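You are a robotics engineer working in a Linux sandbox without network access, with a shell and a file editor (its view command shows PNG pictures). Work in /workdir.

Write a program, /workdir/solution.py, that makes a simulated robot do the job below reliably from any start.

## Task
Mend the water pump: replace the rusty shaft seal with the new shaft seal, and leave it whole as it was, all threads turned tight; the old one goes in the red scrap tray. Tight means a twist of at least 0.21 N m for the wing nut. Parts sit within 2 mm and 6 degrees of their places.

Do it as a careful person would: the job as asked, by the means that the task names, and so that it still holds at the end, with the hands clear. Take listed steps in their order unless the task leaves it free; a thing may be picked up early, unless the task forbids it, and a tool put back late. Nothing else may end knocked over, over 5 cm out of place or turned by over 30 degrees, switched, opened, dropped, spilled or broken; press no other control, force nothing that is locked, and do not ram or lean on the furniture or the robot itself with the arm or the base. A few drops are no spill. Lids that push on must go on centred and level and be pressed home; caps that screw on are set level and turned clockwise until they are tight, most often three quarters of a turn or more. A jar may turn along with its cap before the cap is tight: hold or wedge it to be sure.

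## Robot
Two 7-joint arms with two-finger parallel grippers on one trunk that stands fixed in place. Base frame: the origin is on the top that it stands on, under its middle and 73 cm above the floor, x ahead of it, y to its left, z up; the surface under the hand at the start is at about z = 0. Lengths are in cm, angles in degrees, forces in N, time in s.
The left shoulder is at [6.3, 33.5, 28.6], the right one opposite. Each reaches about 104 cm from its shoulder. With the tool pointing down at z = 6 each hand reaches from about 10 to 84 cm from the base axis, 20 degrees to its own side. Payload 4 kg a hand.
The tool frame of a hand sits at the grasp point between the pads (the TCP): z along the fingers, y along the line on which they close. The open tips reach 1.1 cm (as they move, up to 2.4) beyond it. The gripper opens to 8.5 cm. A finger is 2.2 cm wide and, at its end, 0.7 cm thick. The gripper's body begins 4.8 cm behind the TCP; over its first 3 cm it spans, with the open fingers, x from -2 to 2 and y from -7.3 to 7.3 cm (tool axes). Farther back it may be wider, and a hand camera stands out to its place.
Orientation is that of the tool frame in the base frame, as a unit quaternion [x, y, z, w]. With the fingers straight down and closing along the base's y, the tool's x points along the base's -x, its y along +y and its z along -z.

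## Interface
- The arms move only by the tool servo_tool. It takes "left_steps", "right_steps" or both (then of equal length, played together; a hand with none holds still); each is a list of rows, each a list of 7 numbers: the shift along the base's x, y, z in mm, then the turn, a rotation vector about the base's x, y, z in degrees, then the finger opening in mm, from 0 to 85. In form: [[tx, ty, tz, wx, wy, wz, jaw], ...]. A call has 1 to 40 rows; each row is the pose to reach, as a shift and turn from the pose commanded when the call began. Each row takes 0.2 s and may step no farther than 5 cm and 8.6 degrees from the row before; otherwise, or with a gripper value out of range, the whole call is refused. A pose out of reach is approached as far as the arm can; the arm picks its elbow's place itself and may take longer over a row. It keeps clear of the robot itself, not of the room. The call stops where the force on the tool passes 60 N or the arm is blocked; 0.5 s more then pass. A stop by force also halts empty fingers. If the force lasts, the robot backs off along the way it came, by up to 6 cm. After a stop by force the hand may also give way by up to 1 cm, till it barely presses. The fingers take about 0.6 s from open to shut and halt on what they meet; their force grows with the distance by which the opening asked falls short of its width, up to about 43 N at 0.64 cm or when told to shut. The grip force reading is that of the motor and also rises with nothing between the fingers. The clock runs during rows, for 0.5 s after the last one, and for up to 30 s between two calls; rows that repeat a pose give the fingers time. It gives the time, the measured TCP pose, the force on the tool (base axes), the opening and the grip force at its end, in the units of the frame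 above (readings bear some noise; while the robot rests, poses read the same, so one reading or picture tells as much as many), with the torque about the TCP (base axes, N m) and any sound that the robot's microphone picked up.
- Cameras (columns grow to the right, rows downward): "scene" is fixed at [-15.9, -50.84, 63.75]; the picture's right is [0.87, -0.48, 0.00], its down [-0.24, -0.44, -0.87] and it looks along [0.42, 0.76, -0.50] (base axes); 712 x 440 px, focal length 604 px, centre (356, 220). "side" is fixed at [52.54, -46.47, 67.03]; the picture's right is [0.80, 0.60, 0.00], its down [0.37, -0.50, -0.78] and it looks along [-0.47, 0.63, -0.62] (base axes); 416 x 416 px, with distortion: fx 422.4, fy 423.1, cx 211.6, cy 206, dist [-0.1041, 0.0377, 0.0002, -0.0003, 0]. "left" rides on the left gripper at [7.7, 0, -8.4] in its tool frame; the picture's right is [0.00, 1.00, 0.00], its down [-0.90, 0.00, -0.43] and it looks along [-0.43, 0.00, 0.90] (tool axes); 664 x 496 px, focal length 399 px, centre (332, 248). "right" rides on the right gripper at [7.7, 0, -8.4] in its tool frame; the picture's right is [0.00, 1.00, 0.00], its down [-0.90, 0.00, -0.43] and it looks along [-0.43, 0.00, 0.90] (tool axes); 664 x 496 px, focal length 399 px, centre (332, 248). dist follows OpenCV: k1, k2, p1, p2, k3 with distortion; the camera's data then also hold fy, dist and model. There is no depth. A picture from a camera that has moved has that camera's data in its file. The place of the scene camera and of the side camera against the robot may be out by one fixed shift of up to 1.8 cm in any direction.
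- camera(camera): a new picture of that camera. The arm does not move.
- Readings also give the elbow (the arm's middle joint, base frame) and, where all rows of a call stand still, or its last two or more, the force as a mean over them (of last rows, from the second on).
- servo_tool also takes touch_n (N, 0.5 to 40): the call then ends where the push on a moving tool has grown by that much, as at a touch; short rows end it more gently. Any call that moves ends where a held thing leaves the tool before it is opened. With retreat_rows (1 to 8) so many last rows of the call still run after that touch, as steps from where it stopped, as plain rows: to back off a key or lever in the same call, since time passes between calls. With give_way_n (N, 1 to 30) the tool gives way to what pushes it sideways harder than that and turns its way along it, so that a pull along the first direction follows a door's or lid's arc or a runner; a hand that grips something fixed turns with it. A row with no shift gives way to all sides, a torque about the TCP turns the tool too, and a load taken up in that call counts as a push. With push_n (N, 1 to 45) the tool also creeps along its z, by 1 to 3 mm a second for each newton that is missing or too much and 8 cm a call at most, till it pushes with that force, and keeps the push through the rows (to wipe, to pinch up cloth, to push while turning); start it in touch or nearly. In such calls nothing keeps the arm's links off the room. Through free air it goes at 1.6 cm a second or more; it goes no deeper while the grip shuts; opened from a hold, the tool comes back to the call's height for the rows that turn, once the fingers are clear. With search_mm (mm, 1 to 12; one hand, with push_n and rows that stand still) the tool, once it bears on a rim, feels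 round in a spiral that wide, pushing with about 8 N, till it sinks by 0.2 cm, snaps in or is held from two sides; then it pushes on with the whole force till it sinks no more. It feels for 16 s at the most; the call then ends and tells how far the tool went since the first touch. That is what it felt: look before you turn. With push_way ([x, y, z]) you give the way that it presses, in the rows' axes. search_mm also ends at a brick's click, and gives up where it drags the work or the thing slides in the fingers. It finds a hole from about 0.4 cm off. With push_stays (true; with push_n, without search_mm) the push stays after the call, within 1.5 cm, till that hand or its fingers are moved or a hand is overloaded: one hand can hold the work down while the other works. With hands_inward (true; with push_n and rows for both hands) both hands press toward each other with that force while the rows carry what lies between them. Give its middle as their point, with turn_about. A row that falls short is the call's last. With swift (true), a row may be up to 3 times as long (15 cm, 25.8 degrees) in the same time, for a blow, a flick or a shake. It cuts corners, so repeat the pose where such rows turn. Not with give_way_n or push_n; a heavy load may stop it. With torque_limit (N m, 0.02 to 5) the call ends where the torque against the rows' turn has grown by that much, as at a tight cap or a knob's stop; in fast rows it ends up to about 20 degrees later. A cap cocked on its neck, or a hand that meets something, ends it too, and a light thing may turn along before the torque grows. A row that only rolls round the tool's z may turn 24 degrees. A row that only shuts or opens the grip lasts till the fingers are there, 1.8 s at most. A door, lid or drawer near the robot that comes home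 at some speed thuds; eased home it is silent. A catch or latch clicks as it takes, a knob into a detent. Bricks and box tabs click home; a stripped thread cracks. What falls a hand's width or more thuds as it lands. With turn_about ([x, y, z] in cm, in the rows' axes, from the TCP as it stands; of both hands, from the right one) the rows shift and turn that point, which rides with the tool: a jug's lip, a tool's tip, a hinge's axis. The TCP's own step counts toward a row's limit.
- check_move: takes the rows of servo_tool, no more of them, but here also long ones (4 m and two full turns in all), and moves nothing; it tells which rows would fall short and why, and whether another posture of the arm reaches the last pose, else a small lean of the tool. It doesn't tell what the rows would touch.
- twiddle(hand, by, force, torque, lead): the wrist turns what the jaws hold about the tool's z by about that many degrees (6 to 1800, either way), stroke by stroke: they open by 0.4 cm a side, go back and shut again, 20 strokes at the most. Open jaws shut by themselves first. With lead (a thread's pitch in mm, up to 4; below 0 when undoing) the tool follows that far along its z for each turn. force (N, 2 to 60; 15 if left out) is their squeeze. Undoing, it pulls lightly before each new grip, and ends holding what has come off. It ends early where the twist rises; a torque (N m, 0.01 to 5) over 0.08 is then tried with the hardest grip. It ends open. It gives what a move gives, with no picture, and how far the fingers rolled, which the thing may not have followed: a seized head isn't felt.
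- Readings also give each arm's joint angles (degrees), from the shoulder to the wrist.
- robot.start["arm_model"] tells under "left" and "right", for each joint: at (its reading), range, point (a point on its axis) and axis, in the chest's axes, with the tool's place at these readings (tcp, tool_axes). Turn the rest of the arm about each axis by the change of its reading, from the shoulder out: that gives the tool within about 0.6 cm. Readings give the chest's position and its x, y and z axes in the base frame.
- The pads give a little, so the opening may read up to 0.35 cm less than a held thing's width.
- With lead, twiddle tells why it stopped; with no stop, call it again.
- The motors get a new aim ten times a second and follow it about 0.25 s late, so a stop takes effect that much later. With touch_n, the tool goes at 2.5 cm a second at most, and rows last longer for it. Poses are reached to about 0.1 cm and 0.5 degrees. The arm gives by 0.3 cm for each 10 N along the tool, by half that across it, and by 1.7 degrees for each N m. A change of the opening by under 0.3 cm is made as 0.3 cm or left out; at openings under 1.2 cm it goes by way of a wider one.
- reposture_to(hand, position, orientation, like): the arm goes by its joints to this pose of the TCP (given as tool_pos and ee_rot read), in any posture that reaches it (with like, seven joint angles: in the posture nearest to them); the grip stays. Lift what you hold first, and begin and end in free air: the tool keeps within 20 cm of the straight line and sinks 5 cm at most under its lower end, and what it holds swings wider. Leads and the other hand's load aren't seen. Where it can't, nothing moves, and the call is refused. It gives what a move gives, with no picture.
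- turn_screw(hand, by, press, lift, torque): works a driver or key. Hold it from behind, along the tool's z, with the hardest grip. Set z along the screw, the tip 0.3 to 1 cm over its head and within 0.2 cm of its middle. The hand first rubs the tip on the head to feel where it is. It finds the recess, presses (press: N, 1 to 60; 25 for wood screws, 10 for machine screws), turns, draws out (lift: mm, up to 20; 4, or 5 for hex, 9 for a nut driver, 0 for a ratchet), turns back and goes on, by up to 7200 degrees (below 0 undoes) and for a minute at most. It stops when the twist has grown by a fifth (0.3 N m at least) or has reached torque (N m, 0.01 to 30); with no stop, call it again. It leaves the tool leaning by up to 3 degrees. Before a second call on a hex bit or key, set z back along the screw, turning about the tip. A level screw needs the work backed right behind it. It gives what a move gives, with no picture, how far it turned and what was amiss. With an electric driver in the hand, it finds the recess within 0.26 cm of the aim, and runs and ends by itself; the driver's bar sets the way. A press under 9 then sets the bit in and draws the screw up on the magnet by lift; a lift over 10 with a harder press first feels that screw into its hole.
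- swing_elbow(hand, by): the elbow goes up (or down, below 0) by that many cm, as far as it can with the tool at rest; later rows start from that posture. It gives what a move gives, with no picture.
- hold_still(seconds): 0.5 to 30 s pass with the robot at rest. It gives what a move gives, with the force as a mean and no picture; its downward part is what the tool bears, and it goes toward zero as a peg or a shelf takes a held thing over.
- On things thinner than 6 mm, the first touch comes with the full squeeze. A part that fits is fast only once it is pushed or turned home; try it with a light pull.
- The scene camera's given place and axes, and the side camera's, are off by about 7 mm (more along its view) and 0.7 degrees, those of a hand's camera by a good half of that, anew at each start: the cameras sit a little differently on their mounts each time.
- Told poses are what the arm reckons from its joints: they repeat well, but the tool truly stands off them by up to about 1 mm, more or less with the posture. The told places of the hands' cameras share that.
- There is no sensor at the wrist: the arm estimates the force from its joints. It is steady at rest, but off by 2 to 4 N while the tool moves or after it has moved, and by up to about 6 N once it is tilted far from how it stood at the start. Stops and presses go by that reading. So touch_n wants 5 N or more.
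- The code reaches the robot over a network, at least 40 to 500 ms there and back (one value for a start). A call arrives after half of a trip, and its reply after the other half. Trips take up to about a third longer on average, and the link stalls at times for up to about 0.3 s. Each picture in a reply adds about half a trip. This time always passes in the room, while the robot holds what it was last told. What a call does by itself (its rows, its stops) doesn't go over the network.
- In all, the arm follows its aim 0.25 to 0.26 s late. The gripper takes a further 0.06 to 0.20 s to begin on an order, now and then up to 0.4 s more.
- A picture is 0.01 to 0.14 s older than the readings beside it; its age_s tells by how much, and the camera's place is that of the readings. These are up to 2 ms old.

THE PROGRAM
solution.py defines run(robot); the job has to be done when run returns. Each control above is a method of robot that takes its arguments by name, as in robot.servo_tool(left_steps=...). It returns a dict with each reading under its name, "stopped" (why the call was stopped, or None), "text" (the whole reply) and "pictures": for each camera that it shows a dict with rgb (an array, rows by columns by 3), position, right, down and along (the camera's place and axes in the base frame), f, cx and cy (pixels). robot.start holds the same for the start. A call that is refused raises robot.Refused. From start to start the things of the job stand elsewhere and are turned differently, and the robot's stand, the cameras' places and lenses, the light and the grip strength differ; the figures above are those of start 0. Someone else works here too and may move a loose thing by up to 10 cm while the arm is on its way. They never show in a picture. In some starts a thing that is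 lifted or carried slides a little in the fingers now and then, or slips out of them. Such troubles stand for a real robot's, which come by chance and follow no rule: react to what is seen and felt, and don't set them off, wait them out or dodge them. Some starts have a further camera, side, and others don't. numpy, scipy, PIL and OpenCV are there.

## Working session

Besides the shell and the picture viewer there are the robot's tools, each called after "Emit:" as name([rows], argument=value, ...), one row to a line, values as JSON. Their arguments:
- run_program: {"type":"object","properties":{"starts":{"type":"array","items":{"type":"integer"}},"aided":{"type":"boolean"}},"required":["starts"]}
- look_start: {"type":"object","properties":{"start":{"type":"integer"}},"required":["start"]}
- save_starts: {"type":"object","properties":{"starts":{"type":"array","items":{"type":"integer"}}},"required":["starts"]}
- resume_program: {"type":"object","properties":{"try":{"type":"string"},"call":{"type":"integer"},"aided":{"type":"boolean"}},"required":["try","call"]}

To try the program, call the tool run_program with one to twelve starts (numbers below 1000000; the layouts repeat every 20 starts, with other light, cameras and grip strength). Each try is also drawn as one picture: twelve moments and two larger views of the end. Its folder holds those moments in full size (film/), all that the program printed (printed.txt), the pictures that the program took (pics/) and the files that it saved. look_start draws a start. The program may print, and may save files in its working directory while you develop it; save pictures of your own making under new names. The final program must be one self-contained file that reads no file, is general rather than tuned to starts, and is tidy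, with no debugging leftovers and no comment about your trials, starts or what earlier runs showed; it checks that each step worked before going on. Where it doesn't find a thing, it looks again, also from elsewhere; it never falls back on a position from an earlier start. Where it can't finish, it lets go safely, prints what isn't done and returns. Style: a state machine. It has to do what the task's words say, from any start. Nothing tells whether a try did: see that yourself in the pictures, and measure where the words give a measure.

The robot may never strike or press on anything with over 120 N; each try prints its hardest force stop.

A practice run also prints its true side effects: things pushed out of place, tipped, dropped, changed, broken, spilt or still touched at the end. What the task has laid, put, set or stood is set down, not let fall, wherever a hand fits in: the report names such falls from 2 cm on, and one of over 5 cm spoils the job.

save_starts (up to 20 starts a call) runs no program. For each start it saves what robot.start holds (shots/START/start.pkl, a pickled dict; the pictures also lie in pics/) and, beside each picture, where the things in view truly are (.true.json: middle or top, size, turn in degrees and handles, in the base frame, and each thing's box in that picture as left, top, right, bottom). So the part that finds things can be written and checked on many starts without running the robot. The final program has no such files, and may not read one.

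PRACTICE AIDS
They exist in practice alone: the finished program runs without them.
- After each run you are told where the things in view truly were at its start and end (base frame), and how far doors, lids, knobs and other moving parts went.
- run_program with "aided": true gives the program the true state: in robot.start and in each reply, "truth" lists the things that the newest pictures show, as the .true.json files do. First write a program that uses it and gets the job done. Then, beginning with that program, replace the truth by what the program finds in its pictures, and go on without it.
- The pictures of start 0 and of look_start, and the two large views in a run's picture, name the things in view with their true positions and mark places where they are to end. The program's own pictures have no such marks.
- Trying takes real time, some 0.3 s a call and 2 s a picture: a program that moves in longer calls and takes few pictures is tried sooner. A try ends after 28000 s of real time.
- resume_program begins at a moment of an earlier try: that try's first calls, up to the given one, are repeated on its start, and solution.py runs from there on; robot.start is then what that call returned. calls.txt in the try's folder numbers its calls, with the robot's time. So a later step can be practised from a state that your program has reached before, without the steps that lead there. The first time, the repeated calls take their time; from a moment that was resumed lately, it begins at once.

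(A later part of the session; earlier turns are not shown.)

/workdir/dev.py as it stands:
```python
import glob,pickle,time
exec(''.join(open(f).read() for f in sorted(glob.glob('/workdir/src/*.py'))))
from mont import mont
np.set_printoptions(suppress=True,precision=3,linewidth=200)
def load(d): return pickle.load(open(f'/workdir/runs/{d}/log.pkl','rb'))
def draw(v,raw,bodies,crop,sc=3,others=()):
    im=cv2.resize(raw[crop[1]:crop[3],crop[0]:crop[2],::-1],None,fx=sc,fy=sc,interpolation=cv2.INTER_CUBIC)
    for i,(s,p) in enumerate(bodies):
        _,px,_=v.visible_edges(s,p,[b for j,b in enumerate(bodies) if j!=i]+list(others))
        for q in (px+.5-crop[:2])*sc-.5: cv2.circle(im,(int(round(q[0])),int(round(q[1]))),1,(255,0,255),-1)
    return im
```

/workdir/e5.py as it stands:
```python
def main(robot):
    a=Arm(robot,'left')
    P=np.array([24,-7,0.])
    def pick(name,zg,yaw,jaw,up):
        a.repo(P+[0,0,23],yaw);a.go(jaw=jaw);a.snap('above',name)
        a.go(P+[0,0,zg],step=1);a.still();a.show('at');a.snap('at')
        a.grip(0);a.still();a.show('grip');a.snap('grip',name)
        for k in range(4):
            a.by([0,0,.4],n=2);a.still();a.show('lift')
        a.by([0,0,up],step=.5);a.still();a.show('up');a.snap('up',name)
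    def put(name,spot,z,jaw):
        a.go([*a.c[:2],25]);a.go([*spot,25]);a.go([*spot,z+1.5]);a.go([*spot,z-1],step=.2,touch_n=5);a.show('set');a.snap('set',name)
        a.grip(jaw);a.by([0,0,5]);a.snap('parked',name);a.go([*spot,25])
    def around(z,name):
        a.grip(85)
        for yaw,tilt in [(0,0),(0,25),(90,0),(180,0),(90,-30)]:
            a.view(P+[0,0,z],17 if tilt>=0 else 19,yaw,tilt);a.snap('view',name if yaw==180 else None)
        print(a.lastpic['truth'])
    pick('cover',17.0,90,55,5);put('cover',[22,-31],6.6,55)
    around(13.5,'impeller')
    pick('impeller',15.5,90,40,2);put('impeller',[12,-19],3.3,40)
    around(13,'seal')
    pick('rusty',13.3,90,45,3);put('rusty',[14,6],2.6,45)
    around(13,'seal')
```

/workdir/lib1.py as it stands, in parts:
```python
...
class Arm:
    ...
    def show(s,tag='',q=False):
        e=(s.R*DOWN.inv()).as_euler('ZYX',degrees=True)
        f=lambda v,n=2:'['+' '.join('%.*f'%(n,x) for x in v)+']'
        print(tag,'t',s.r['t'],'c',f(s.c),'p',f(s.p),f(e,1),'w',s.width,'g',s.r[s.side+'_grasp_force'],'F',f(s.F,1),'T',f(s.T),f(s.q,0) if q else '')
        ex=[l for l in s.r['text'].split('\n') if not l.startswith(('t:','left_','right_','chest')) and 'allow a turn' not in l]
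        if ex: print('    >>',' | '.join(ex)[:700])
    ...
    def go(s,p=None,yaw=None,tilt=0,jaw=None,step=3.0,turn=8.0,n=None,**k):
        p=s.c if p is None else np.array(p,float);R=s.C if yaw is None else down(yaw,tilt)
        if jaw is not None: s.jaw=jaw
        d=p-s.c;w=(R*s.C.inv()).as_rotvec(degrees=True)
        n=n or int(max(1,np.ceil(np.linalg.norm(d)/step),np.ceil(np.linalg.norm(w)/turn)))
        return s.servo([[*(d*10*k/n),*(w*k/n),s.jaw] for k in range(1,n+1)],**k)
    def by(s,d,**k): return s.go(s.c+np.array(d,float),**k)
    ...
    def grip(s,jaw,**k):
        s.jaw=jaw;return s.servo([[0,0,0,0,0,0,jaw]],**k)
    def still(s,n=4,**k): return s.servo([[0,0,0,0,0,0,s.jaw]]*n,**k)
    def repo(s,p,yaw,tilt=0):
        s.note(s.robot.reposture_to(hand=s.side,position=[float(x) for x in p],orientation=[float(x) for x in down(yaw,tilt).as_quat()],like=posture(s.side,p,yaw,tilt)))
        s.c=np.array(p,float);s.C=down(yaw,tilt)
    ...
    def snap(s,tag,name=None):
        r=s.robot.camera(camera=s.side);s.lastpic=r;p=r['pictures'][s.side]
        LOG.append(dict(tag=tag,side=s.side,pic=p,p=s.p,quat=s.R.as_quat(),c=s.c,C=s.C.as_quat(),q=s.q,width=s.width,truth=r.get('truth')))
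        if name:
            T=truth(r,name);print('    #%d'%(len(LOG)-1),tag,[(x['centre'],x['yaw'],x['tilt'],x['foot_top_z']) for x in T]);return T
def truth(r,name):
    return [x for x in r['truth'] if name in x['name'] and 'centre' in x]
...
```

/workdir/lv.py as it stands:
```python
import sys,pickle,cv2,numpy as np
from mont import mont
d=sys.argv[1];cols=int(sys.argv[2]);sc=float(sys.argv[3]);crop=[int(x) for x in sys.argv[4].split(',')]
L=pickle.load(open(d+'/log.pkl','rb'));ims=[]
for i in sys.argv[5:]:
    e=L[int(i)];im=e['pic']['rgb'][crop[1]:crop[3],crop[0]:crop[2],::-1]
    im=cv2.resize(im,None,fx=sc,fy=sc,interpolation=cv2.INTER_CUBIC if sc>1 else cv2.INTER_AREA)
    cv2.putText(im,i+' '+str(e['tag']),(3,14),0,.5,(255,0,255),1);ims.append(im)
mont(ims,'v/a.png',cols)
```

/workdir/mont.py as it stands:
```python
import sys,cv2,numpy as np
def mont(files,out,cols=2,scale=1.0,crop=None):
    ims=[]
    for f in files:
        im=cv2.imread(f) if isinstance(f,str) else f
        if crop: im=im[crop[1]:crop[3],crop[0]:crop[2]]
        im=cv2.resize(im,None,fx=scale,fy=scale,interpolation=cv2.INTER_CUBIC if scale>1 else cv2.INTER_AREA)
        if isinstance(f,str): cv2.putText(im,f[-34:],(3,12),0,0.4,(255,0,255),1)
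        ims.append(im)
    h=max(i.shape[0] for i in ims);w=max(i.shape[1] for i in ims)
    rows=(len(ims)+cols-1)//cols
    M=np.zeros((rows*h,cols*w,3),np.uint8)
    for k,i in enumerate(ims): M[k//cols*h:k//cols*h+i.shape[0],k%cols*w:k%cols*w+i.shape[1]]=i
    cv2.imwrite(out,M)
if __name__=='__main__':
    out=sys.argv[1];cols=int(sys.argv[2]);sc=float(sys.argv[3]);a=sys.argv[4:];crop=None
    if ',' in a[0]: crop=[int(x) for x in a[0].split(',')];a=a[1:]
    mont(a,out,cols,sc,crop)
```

View /workdir/v/a.png

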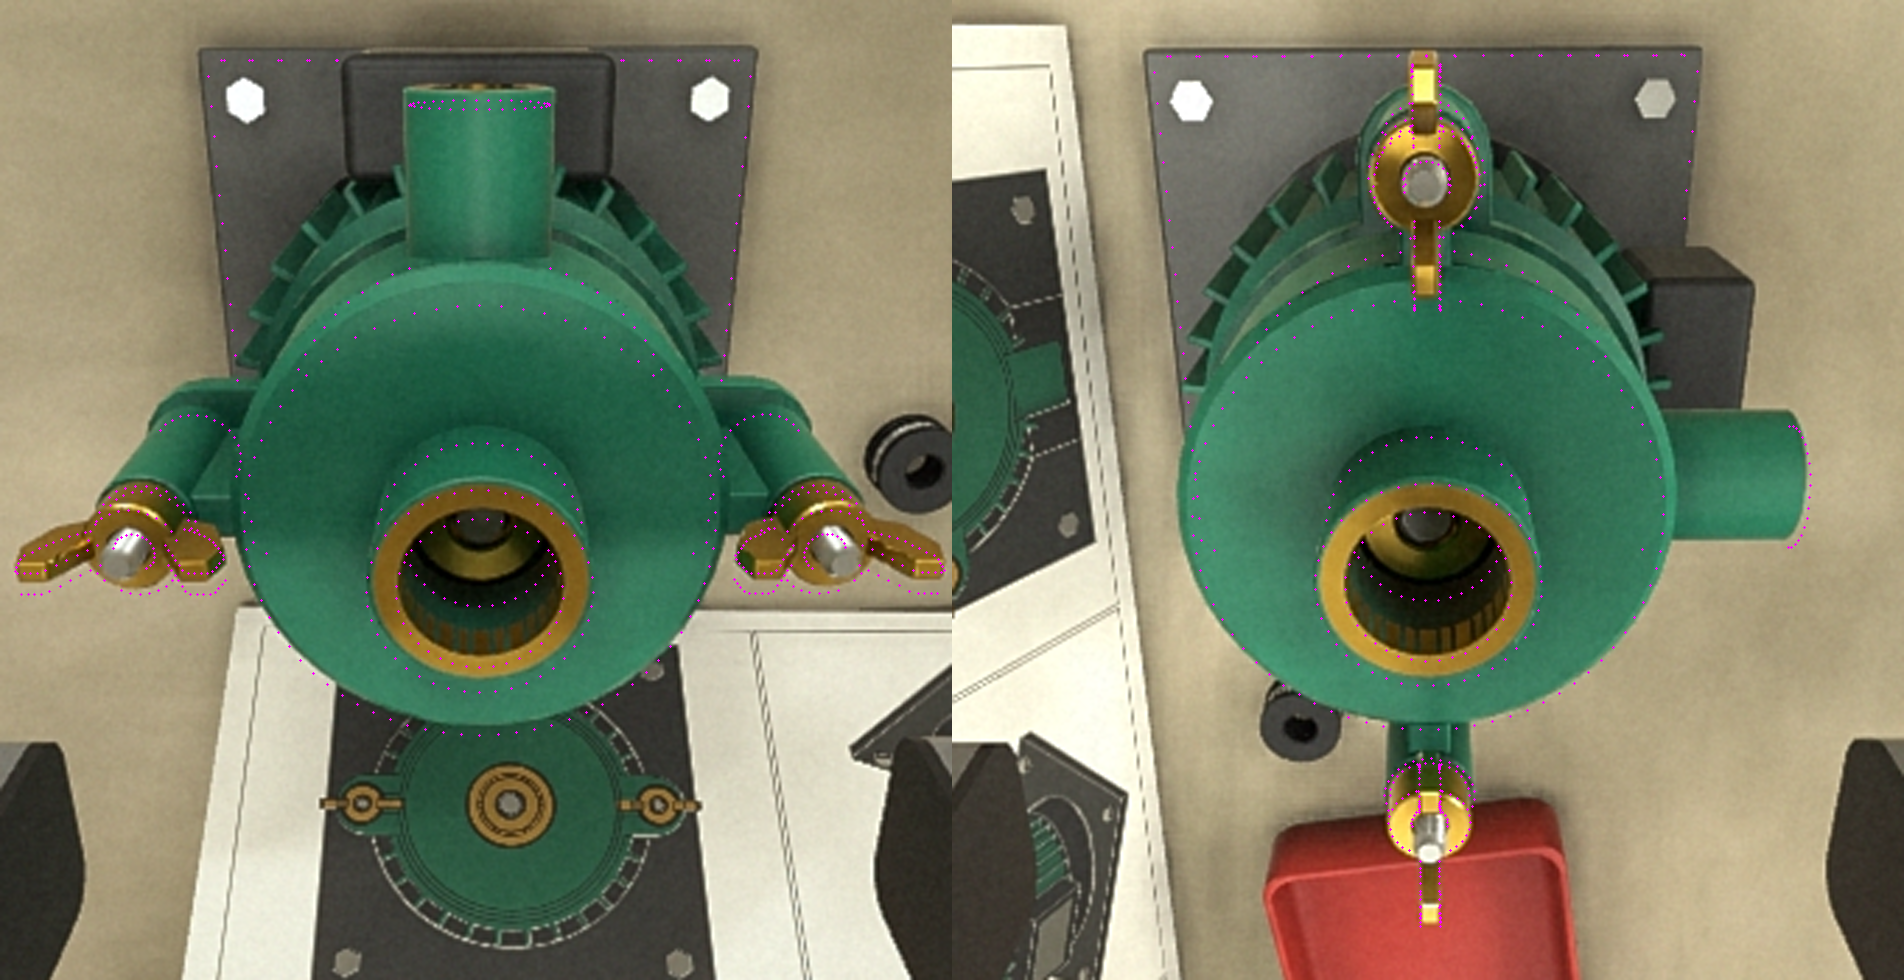

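View /workdir/start0/pics/000_scene.png

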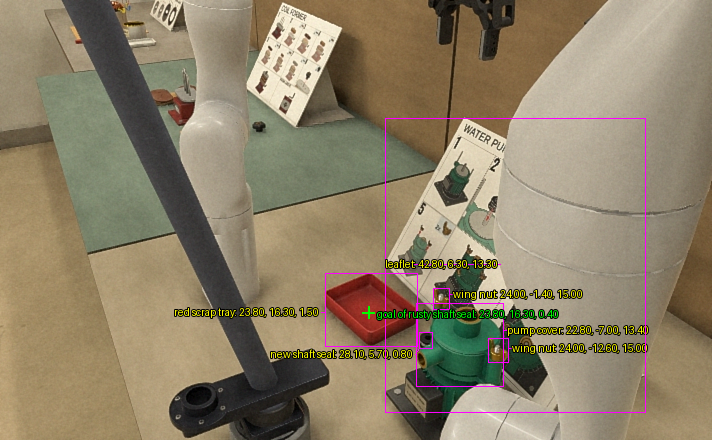

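```bash
cd /workdir && python3 lv.py runs/008_start0 4 0.75 0,0,664,496 0 2 3 5 6 8 11 14 17 19 22 25 27 28 29 32 && cp v/a.png v/b.png && python3 lv.py runs/005_start16 2 1.5 0,0,664,496 0 1
```

```text
(no output)
```

View /workdir/v/b.png

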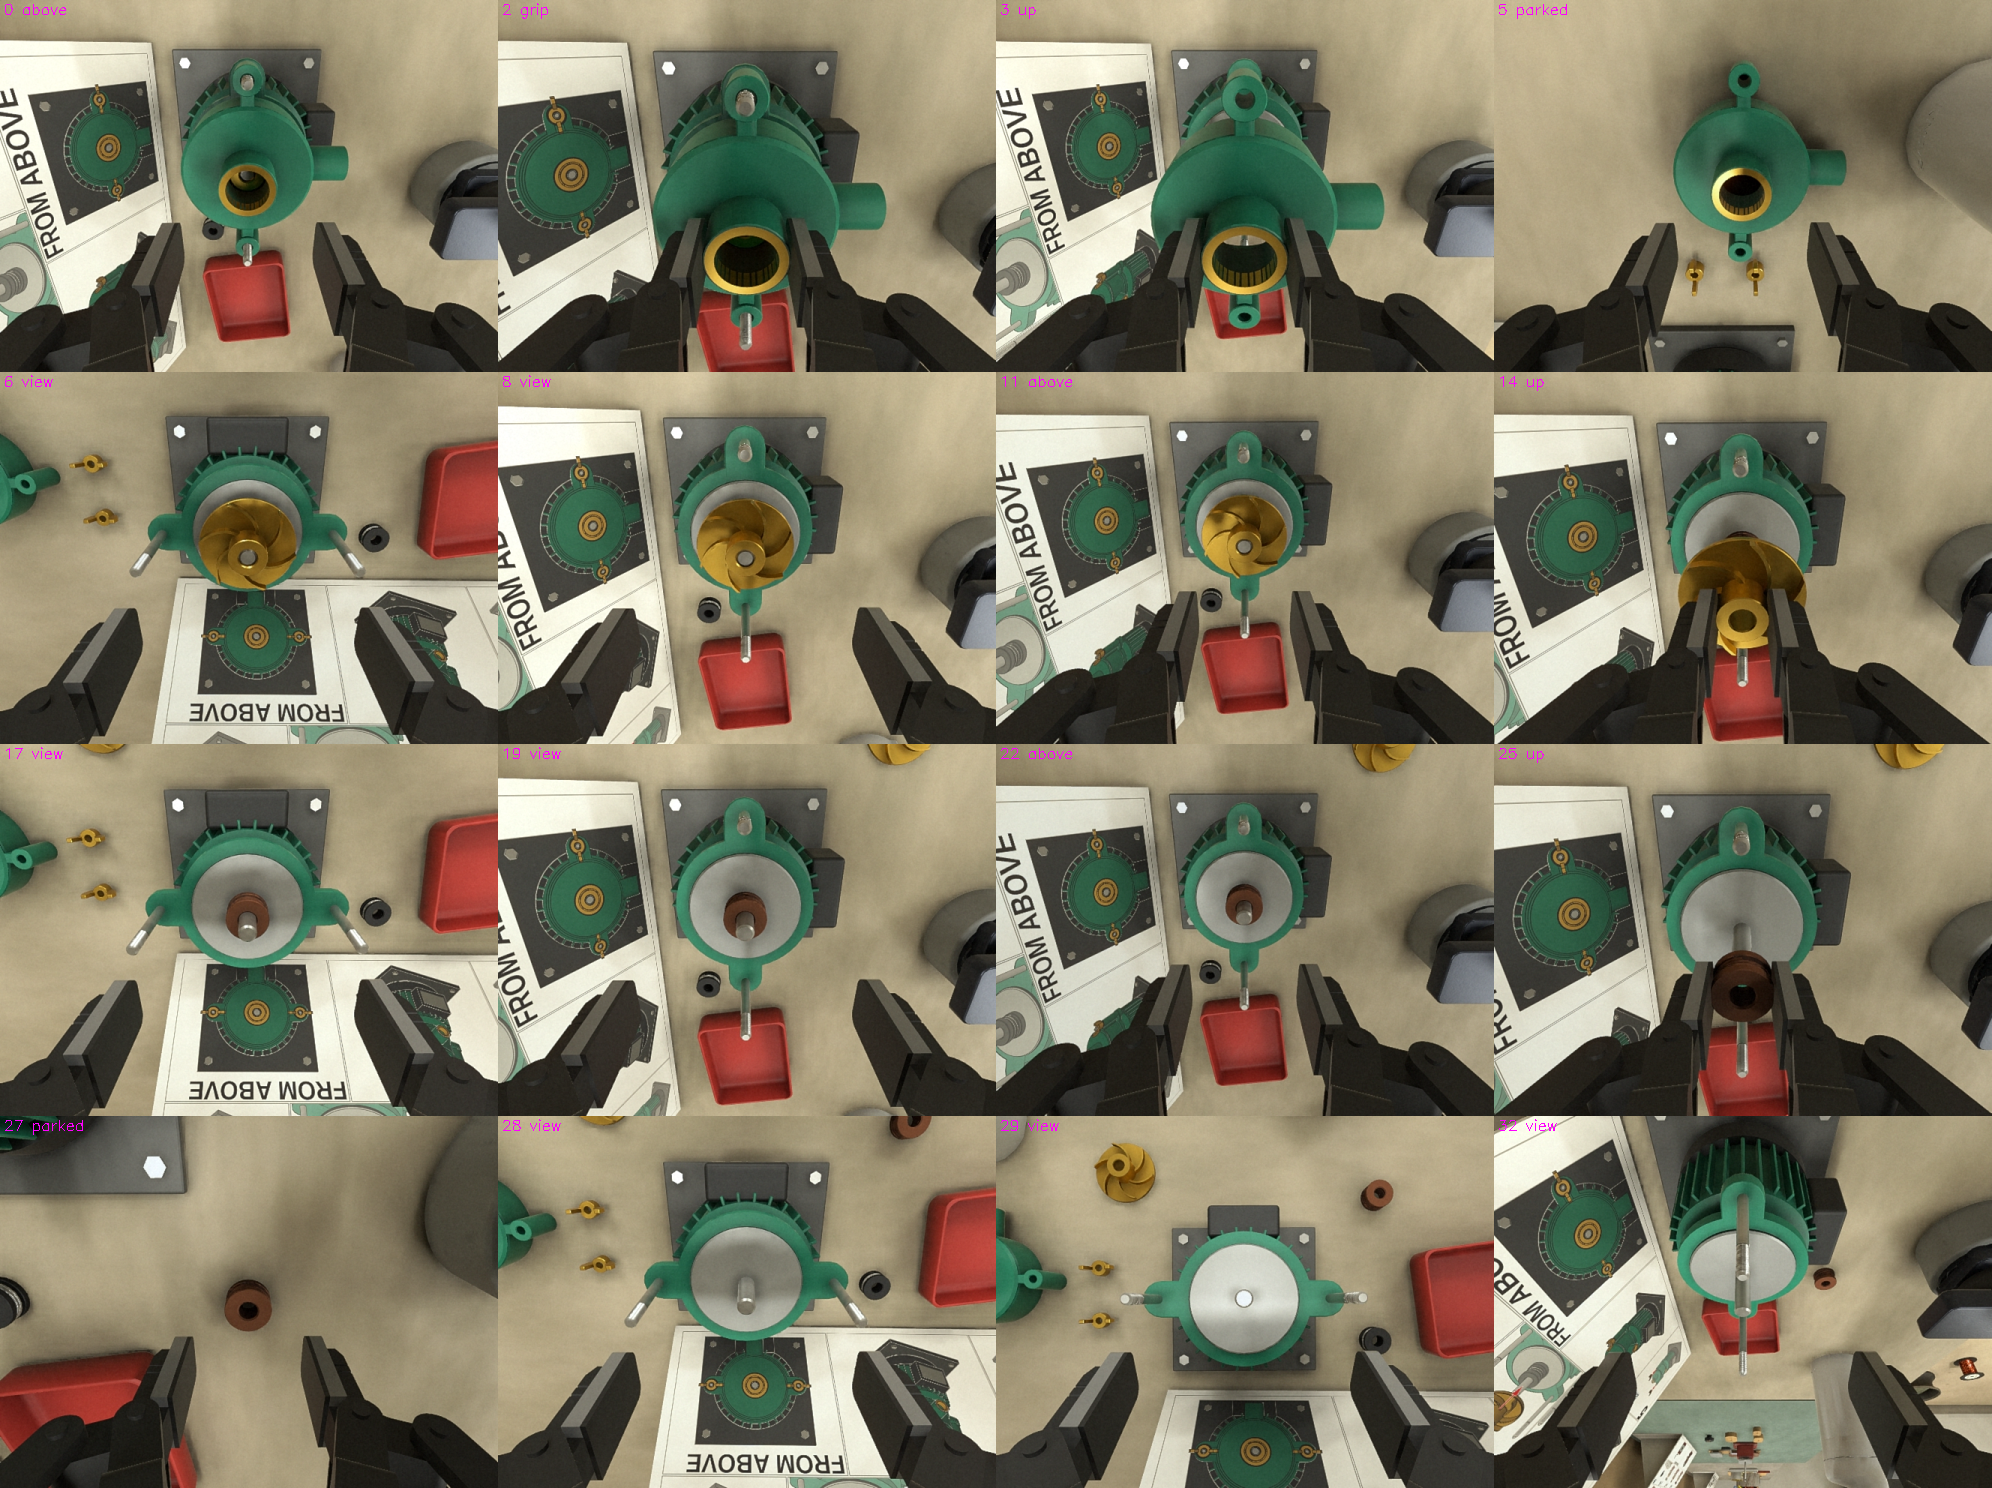

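View /workdir/v/a.png

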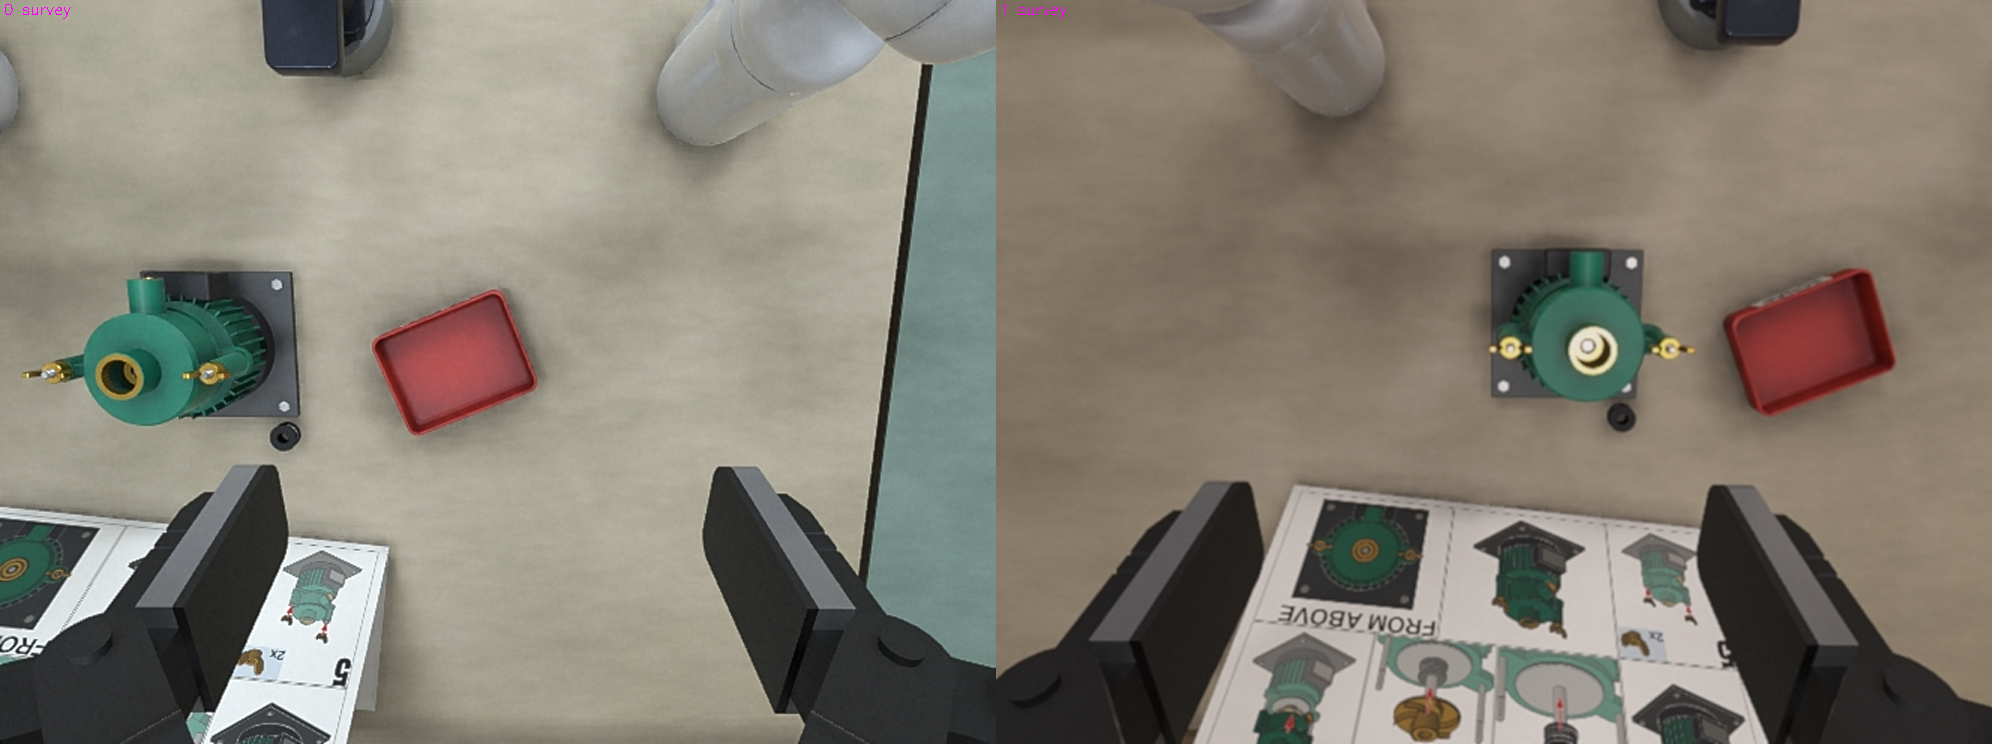

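```bash
cd /workdir && tail -3 runs/008_start0/calls.txt | cut -c1-200; head -2 runs/008_start0/calls.txt | cut -c1-200; python3 - <<'E'
import pickle
L=pickle.load(open('runs/008_start0/log.pkl','rb'))
for t in L[29]['truth']: print({k:v for k,v in t.items() if k not in('box',)})
E
cat > e9.py <<'E'
def main(robot):
    a=Arm(robot,'left');r=Arm(robot,'right')
    P=np.array([24,-7,0.])
    def where(name,p,yaw):
        a.repo([*p,24],yaw);a.snap('look');T=truth(a.lastpic,name)[0];print(T);return np.array(T['centre'])
    def pick(name,p,zg,yaw,jaw):
        a.go([*p[:2],24],jaw=jaw);a.go([*p[:2],zg+4]);a.snap('above',name)
        a.go([*p[:2],zg],step=1);a.grip(0);a.show('grip');a.go([*p[:2],28]);a.snap('up',name);a.go(P+[0,0,28])
    def tries(name,top,bot,offs,jaw):
        for off in offs:
            a.go(P+[*off,top]);a.go(P+[*off,bot-.4],step=.3,touch_n=6);a.show(str(off));a.snap('in',name);a.go([*a.c[:2],top],step=.7)
        a.go(P+[0,0,top]);a.go(P+[0,0,bot-.4],step=.3,touch_n=6);a.show('0');a.snap('in',name)
        a.still(8,push_n=25);a.show('push');a.snap('in',name);a.go([*a.c[:2],a.p[2]+.1]);a.grip(jaw);a.by([0,0,4]);a.snap('placed',name);a.go(P+[0,0,25])
    c=where('new shaft',[26,4],90);pick('new shaft',c,2.7,90,42);tries('new shaft',17.3,13.4,[(.08,0),(0,.14),(-.2,0),(0,-.28)],42)
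    c=where('impeller',[14,-15],270);pick('impeller',c,3.3,270,40);tries('impeller',18,15.5,[(.08,0),(0,.14),(-.2,0),(0,-.28)],40)
    c=where('cover',[22,-31],90);pick('cover',[22,-31],6.6,90,55);tries('cover',23,17,[(.08,0),(0,.14),(-.2,0),(0,-.28)],55)
E
cat lib1.py e9.py > solution.py
```

```text
287 584.7 s camera
288 590.2 s reposture_to
289 590.4 s camera
1 8.4 s reposture_to
2 11.0 s reposture_to
{'name': 'new shaft seal', 'centre': [28.1, 5.7, 0.8], 'size': [2.6, 2.6, 1.5], 'yaw': -69.0, 'tilt': 0, 'foot_top_z': [0.0, 1.5]}
{'name': 'brass impeller', 'centre': [11.4, -18.6, 1.0], 'size': [5.8, 5.8, 1.9], 'yaw': -90.0, 'tilt': 0, 'foot_top_z': [0.0, 1.9]}
{'name': 'pump cover', 'centre': [20.8, -31.0, 3.0], 'size': [12.9, 10.8, 6.0], 'yaw': -91.0, 'tilt': 0, 'foot_top_z': [0.0, 6.0]}
{'name': 'wing nut', 'centre': [20.9, -21.0, 1.0], 'size': [3.2, 1.5, 1.9], 'yaw': 91.0, 'tilt': 0, 'foot_top_z': [0.0, 1.9]}
{'name': 'wing nut', 'centre': [26.0, -21.0, 1.0], 'size': [3.2, 1.5, 1.9], 'yaw': 91.0, 'tilt': 0, 'foot_top_z': [0.0, 1.9]}
{'name': 'rusty shaft seal', 'centre': [14.0, 5.9, 0.8], 'size': [2.6, 2.6, 1.5], 'yaw': -90.0, 'tilt': 0, 'foot_top_z': [0.0, 1.5]}
{'name': 'red scrap tray', 'top': [23.8, 16.3, 0.4], 'size': [12.0, 9.0], 'yaw': 98.0}
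{'name': 'leaflet', 'centre': [42.8, 6.3, 13.3], 'size': [42.0, 19.3, 26.5], 'yaw': -91.0, 'tilt': 0, 'foot_top_z': [0.0, 26.5]}
{'name': 'red scrap tray', 'centre': [23.8, 16.3, 1.5], 'size': [13.0, 10.0, 3.0], 'yaw': 98.0, 'tilt': 0, 'foot_top_z': [0.0, 3.0]}
```

Emit:
resume_program(try="008_start0", call=289, aided=true)

```text
start 0: the program ran to its end; ended at 756 s after 108 calls; force stops 0; side effects: none; picture: runs/013_start0/film.png
truly, at the start (base frame, cm): new shaft seal middle [28.1, 5.7, 0.8], turned -69.0 degrees; brass impeller middle [24.0, -7.0, 13.2], turned -90.0 degrees; pump cover middle [22.8, -7.0, 13.4], turned -90.0 degrees; wing nut middle [24.0, -1.4, 15.0], turned -90.0 degrees; wing nut middle [24.0, -12.6, 15.0], turned -90.0 degrees; red scrap tray top [23.8, 16.3, 0.4], turned 98.0 degrees; leaflet middle [42.8, 6.3, 13.3], turned -91.0 degrees; red scrap tray middle [23.8, 16.3, 1.5], turned 98.0 degrees
truly, at the end (base frame, cm): new shaft seal middle [24.0, -7.0, 11.5], turned -68.0 degrees; brass impeller middle [24.0, -7.0, 13.2], turned -93.0 degrees; pump cover middle [22.8, -7.0, 13.4], turned -90.0 degrees; wing nut middle [20.9, -21.0, 1.0], turned 91.0 degrees; wing nut middle [26.0, -21.0, 1.0], turned 91.0 degrees; rusty shaft seal middle [14.0, 5.9, 0.8], turned -90.0 degrees; red scrap tray top [23.8, 16.3, 0.4], turned 98.0 degrees; leaflet middle [42.8, 6.3, 13.3], turned -91.0 degrees; red scrap tray middle [23.8, 16.3, 1.5], turned 98.0 degrees
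-3.3] T [0.10 -0.35 0.26] 
    >> stopped in row 22 (left hand): the force on the tool changed by as much as was asked; the commanded pose now lies on the row's line, as far along as the tool got
    #27 in [([22.8, -7.0, 13.4], -90.0, 0, [10.4, 16.4])]
push t 749.9 c [24.03 -7.01 16.99] p [24.03 -7.01 16.99] [90.0 0.2 -0.2] w 3.4 g 43.0 F [-3.1 6.4 21.6] T [0.21 -0.24 0.26] 
    #28 in [([22.8, -7.0, 13.4], -90.0, 0, [10.4, 16.4])]
    #29 placed [([22.8, -7.0, 13.4], -90.0, 0, [10.4, 16.4])]
```

```bash
cd /workdir && grep . runs/013_start0/printed.txt | cut -c1-170 | grep -v 'stopped in row'
```

```text
{'name': 'new shaft seal', 'centre': [28.1, 5.7, 0.8], 'size': [2.6, 2.6, 1.5], 'yaw': -69.0, 'tilt': 0, 'foot_top_z': [0.0, 1.5]}
    #1 above [([28.1, 5.7, 0.8], -69.0, 0, [0.0, 1.5])]
grip t 600.6 c [28.10 5.70 2.70] p [28.08 5.69 2.71] [90.2 0.2 0.0] w 2.39 g 42.8 F [-1.3 -0.9 -1.7] T [0.36 -0.22 0.10] 
    #2 up [([28.1, 5.7, 26.1], -69.0, 0, [25.3, 26.9])]
(0.08, 0) t 608.6 c [24.07 -7.00 16.55] p [24.07 -7.00 16.55] [90.2 0.2 0.0] w 2.39 g 43.0 F [-0.4 0.9 0.5] T [0.01 -0.08 0.18] 
    #3 in [([24.1, -7.0, 14.6], -69.0, 0, [13.9, 15.4])]
(0, 0.14) t 612.9 c [24.00 -6.95 16.57] p [24.00 -6.95 16.57] [90.1 0.4 -0.1] w 2.39 g 42.6 F [-1.2 0.9 -0.3] T [-0.10 -0.17 0.21] 
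    #4 in [([24.0, -6.9, 14.6], -69.0, 0, [13.9, 15.4])]
(-0.2, 0) t 616.9 c [23.84 -6.89 16.69] p [23.84 -6.89 16.69] [90.1 0.2 -0.1] w 2.39 g 42.5 F [-1.4 1.7 -0.2] T [-0.09 -0.28 0.09] 
    #5 in [([23.8, -6.9, 14.7], -69.0, 0, [14.0, 15.5])]
(0, -0.28) t 620.6 c [23.94 -7.27 16.72] p [23.94 -7.27 16.72] [90.1 0.2 -0.1] w 2.39 g 43.1 F [-2.3 0.8 -0.1] T [0.09 -0.31 0.12] 
    #6 in [([23.9, -7.2, 14.8], -69.0, 0, [14.0, 15.5])]
0 t 626.7 c [24.02 -7.05 13.41] p [24.02 -7.05 13.41] [90.1 0.3 -0.2] w 2.39 g 42.3 F [-2.2 1.5 -0.7] T [-0.11 -0.29 0.32] 
    #7 in [([24.0, -7.0, 11.5], -69.0, 0, [10.7, 12.2])]
push t 629.3 c [24.03 -7.08 13.40] p [24.03 -7.08 13.40] [90.1 0.3 -0.2] w 2.39 g 43.0 F [-4.9 8.5 25.3] T [0.17 -0.13 0.33] 
    #8 in [([24.0, -7.0, 11.5], -69.0, 0, [10.7, 12.2])]
    #9 placed [([24.0, -7.0, 11.5], -69.0, 0, [10.7, 12.2])]
{'name': 'brass impeller', 'centre': [12.1, -19.0, 1.0], 'size': [5.8, 5.8, 1.9], 'yaw': -90.0, 'tilt': 0, 'foot_top_z': [0.0, 1.9]}
    #11 above [([12.1, -19.0, 1.0], -90.0, 0, [0.0, 1.9])]
grip t 652.3 c [12.10 -19.00 3.30] p [12.06 -18.98 3.29] [-90.0 0.1 0.1] w 2.2 g 41.9 F [-0.8 0.1 -0.7] T [0.11 -0.22 0.13] 
    #12 up [([12.1, -19.0, 25.7], -90.0, 0, [24.7, 26.7])]
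(0.08, 0) t 661.3 c [24.02 -6.99 15.63] p [24.02 -6.99 15.63] [-90.0 0.1 0.1] w 2.2 g 43.3 F [-2.3 -0.2 0.5] T [0.19 -0.35 0.34] 
    #13 in [([24.0, -7.0, 13.2], -93.0, 0, [12.2, 14.1])]
(0, 0.14) t 667.0 c [24.01 -6.99 15.67] p [24.01 -6.99 15.67] [-90.1 -0.1 0.1] w 2.2 g 42.4 F [-1.6 -1.8 -1.4] T [-0.04 -0.09 0.16] 
    #14 in [([24.0, -7.0, 13.2], -93.0, 0, [12.2, 14.1])]
(-0.2, 0) t 671.4 c [23.93 -6.97 17.32] p [23.93 -6.97 17.32] [-90.0 -0.2 0.2] w 2.2 g 42.6 F [0.0 -0.7 -2.4] T [0.22 -0.24 0.11] 
    #15 in [([23.9, -6.9, 14.8], -93.0, 0, [13.9, 15.8])]
(0, -0.28) t 675.1 c [23.95 -7.18 17.40] p [23.95 -7.18 17.40] [-90.0 0.1 -0.1] w 2.2 g 42.5 F [0.1 1.9 -0.9] T [0.05 -0.04 0.26] 
    #16 in [([23.9, -7.2, 14.9], -93.0, 0, [13.9, 15.9])]
0 t 680.0 c [24.01 -7.02 15.62] p [24.01 -7.02 15.62] [-90.0 0.0 -0.2] w 2.2 g 43.0 F [-0.7 1.1 0.4] T [-0.07 -0.10 0.31] 
    #17 in [([24.0, -7.0, 13.2], -93.0, 0, [12.2, 14.1])]
push t 682.6 c [24.02 -7.04 15.61] p [24.02 -7.04 15.61] [-90.0 -0.2 -0.1] w 2.2 g 42.5 F [-3.8 7.9 24.8] T [0.11 0.00 0.31] 
    #18 in [([24.0, -7.0, 13.1], -93.0, 0, [12.2, 14.1])]
    #19 placed [([24.0, -7.0, 13.2], -93.0, 0, [12.2, 14.1])]
{'name': 'pump cover', 'centre': [20.8, -31.0, 3.0], 'size': [12.9, 10.8, 6.0], 'yaw': -90.0, 'tilt': 0, 'foot_top_z': [0.0, 6.0]}
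    #21 above [([20.8, -31.0, 3.0], -90.0, 0, [0.0, 6.0])]
grip t 704.5 c [22.00 -31.00 6.60] p [22.01 -31.03 6.58] [90.0 0.0 -0.2] w 3.4 g 42.4 F [-1.5 -0.6 -1.2] T [0.06 -0.35 0.26] 
    #22 up [([20.8, -31.0, 24.4], -90.0, 0, [21.4, 27.4])]
(0.08, 0) t 716.4 c [24.06 -7.01 17.01] p [24.06 -7.01 17.01] [90.0 0.0 -0.2] w 3.4 g 42.2 F [-0.3 -1.4 -3.2] T [0.39 0.03 0.28] 
    #23 in [([22.8, -7.0, 13.4], -90.0, 0, [10.4, 16.4])]
(0, 0.14) t 725.5 c [24.03 -6.92 16.99] p [24.03 -6.92 16.99] [90.0 0.1 -0.1] w 3.4 g 42.5 F [-2.4 0.5 -2.7] T [-0.21 -0.28 0.36] 
    #24 in [([22.8, -6.9, 13.4], -90.0, 0, [10.4, 16.4])]
(-0.2, 0) t 734.4 c [23.95 -6.98 17.00] p [23.95 -6.98 17.00] [89.9 0.2 -0.3] w 3.4 g 42.5 F [1.8 -0.3 -2.5] T [-0.02 -0.29 0.28] 
    #25 in [([22.7, -7.0, 13.4], -90.0, 0, [10.4, 16.4])]
(0, -0.28) t 739.8 c [23.83 -7.28 22.39] p [23.83 -7.28 22.39] [90.0 0.0 -0.2] w 3.4 g 42.9 F [-1.0 0.2 -3.4] T [0.00 -0.22 0.34] 
    #26 in [([22.6, -7.3, 18.8], -90.0, 0, [15.8, 21.8])]
0 t 747.3 c [24.00 -6.97 17.00] p [24.00 -6.97 17.00] [90.0 0.0 -0.2] w 3.4 g 42.7 F [-1.6 0.3 -3.3] T [0.10 -0.35 0.26] 
    #27 in [([22.8, -7.0, 13.4], -90.0, 0, [10.4, 16.4])]
push t 749.9 c [24.03 -7.01 16.99] p [24.03 -7.01 16.99] [90.0 0.2 -0.2] w 3.4 g 43.0 F [-3.1 6.4 21.6] T [0.21 -0.24 0.26] 
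    #28 in [([22.8, -7.0, 13.4], -90.0, 0, [10.4, 16.4])]
    #29 placed [([22.8, -7.0, 13.4], -90.0, 0, [10.4, 16.4])]
```

```bash
cd /workdir && python3 - <<'E'
from dev import *
L=load('013_start0');L2=load('008_start0')
ims=[]
def c(e,x,y,r=60,s=4): 
    ims.append(cv2.resize(np.clip(255*(e['pic']['rgb'][y-r:y+r,x-r:x+r,::-1]/255.)**.6,0,255).astype(np.uint8),(480,480),interpolation=cv2.INTER_CUBIC))
c(L[1],332,250);c(L[2],332,325);c(L[7],332,325);c(L[9],332,250)
c(L2[25],332,325);c(L2[21],332,260);c(L2[32],332,260);c(L2[10],332,250,80)
c(L[12],332,300,100);c(L[19],332,240,80);c(L2[32],332,180,60);c(L2[18],332,248,60)
mont(ims,'v/a.png',4)
E
```

```text
(no output)
```

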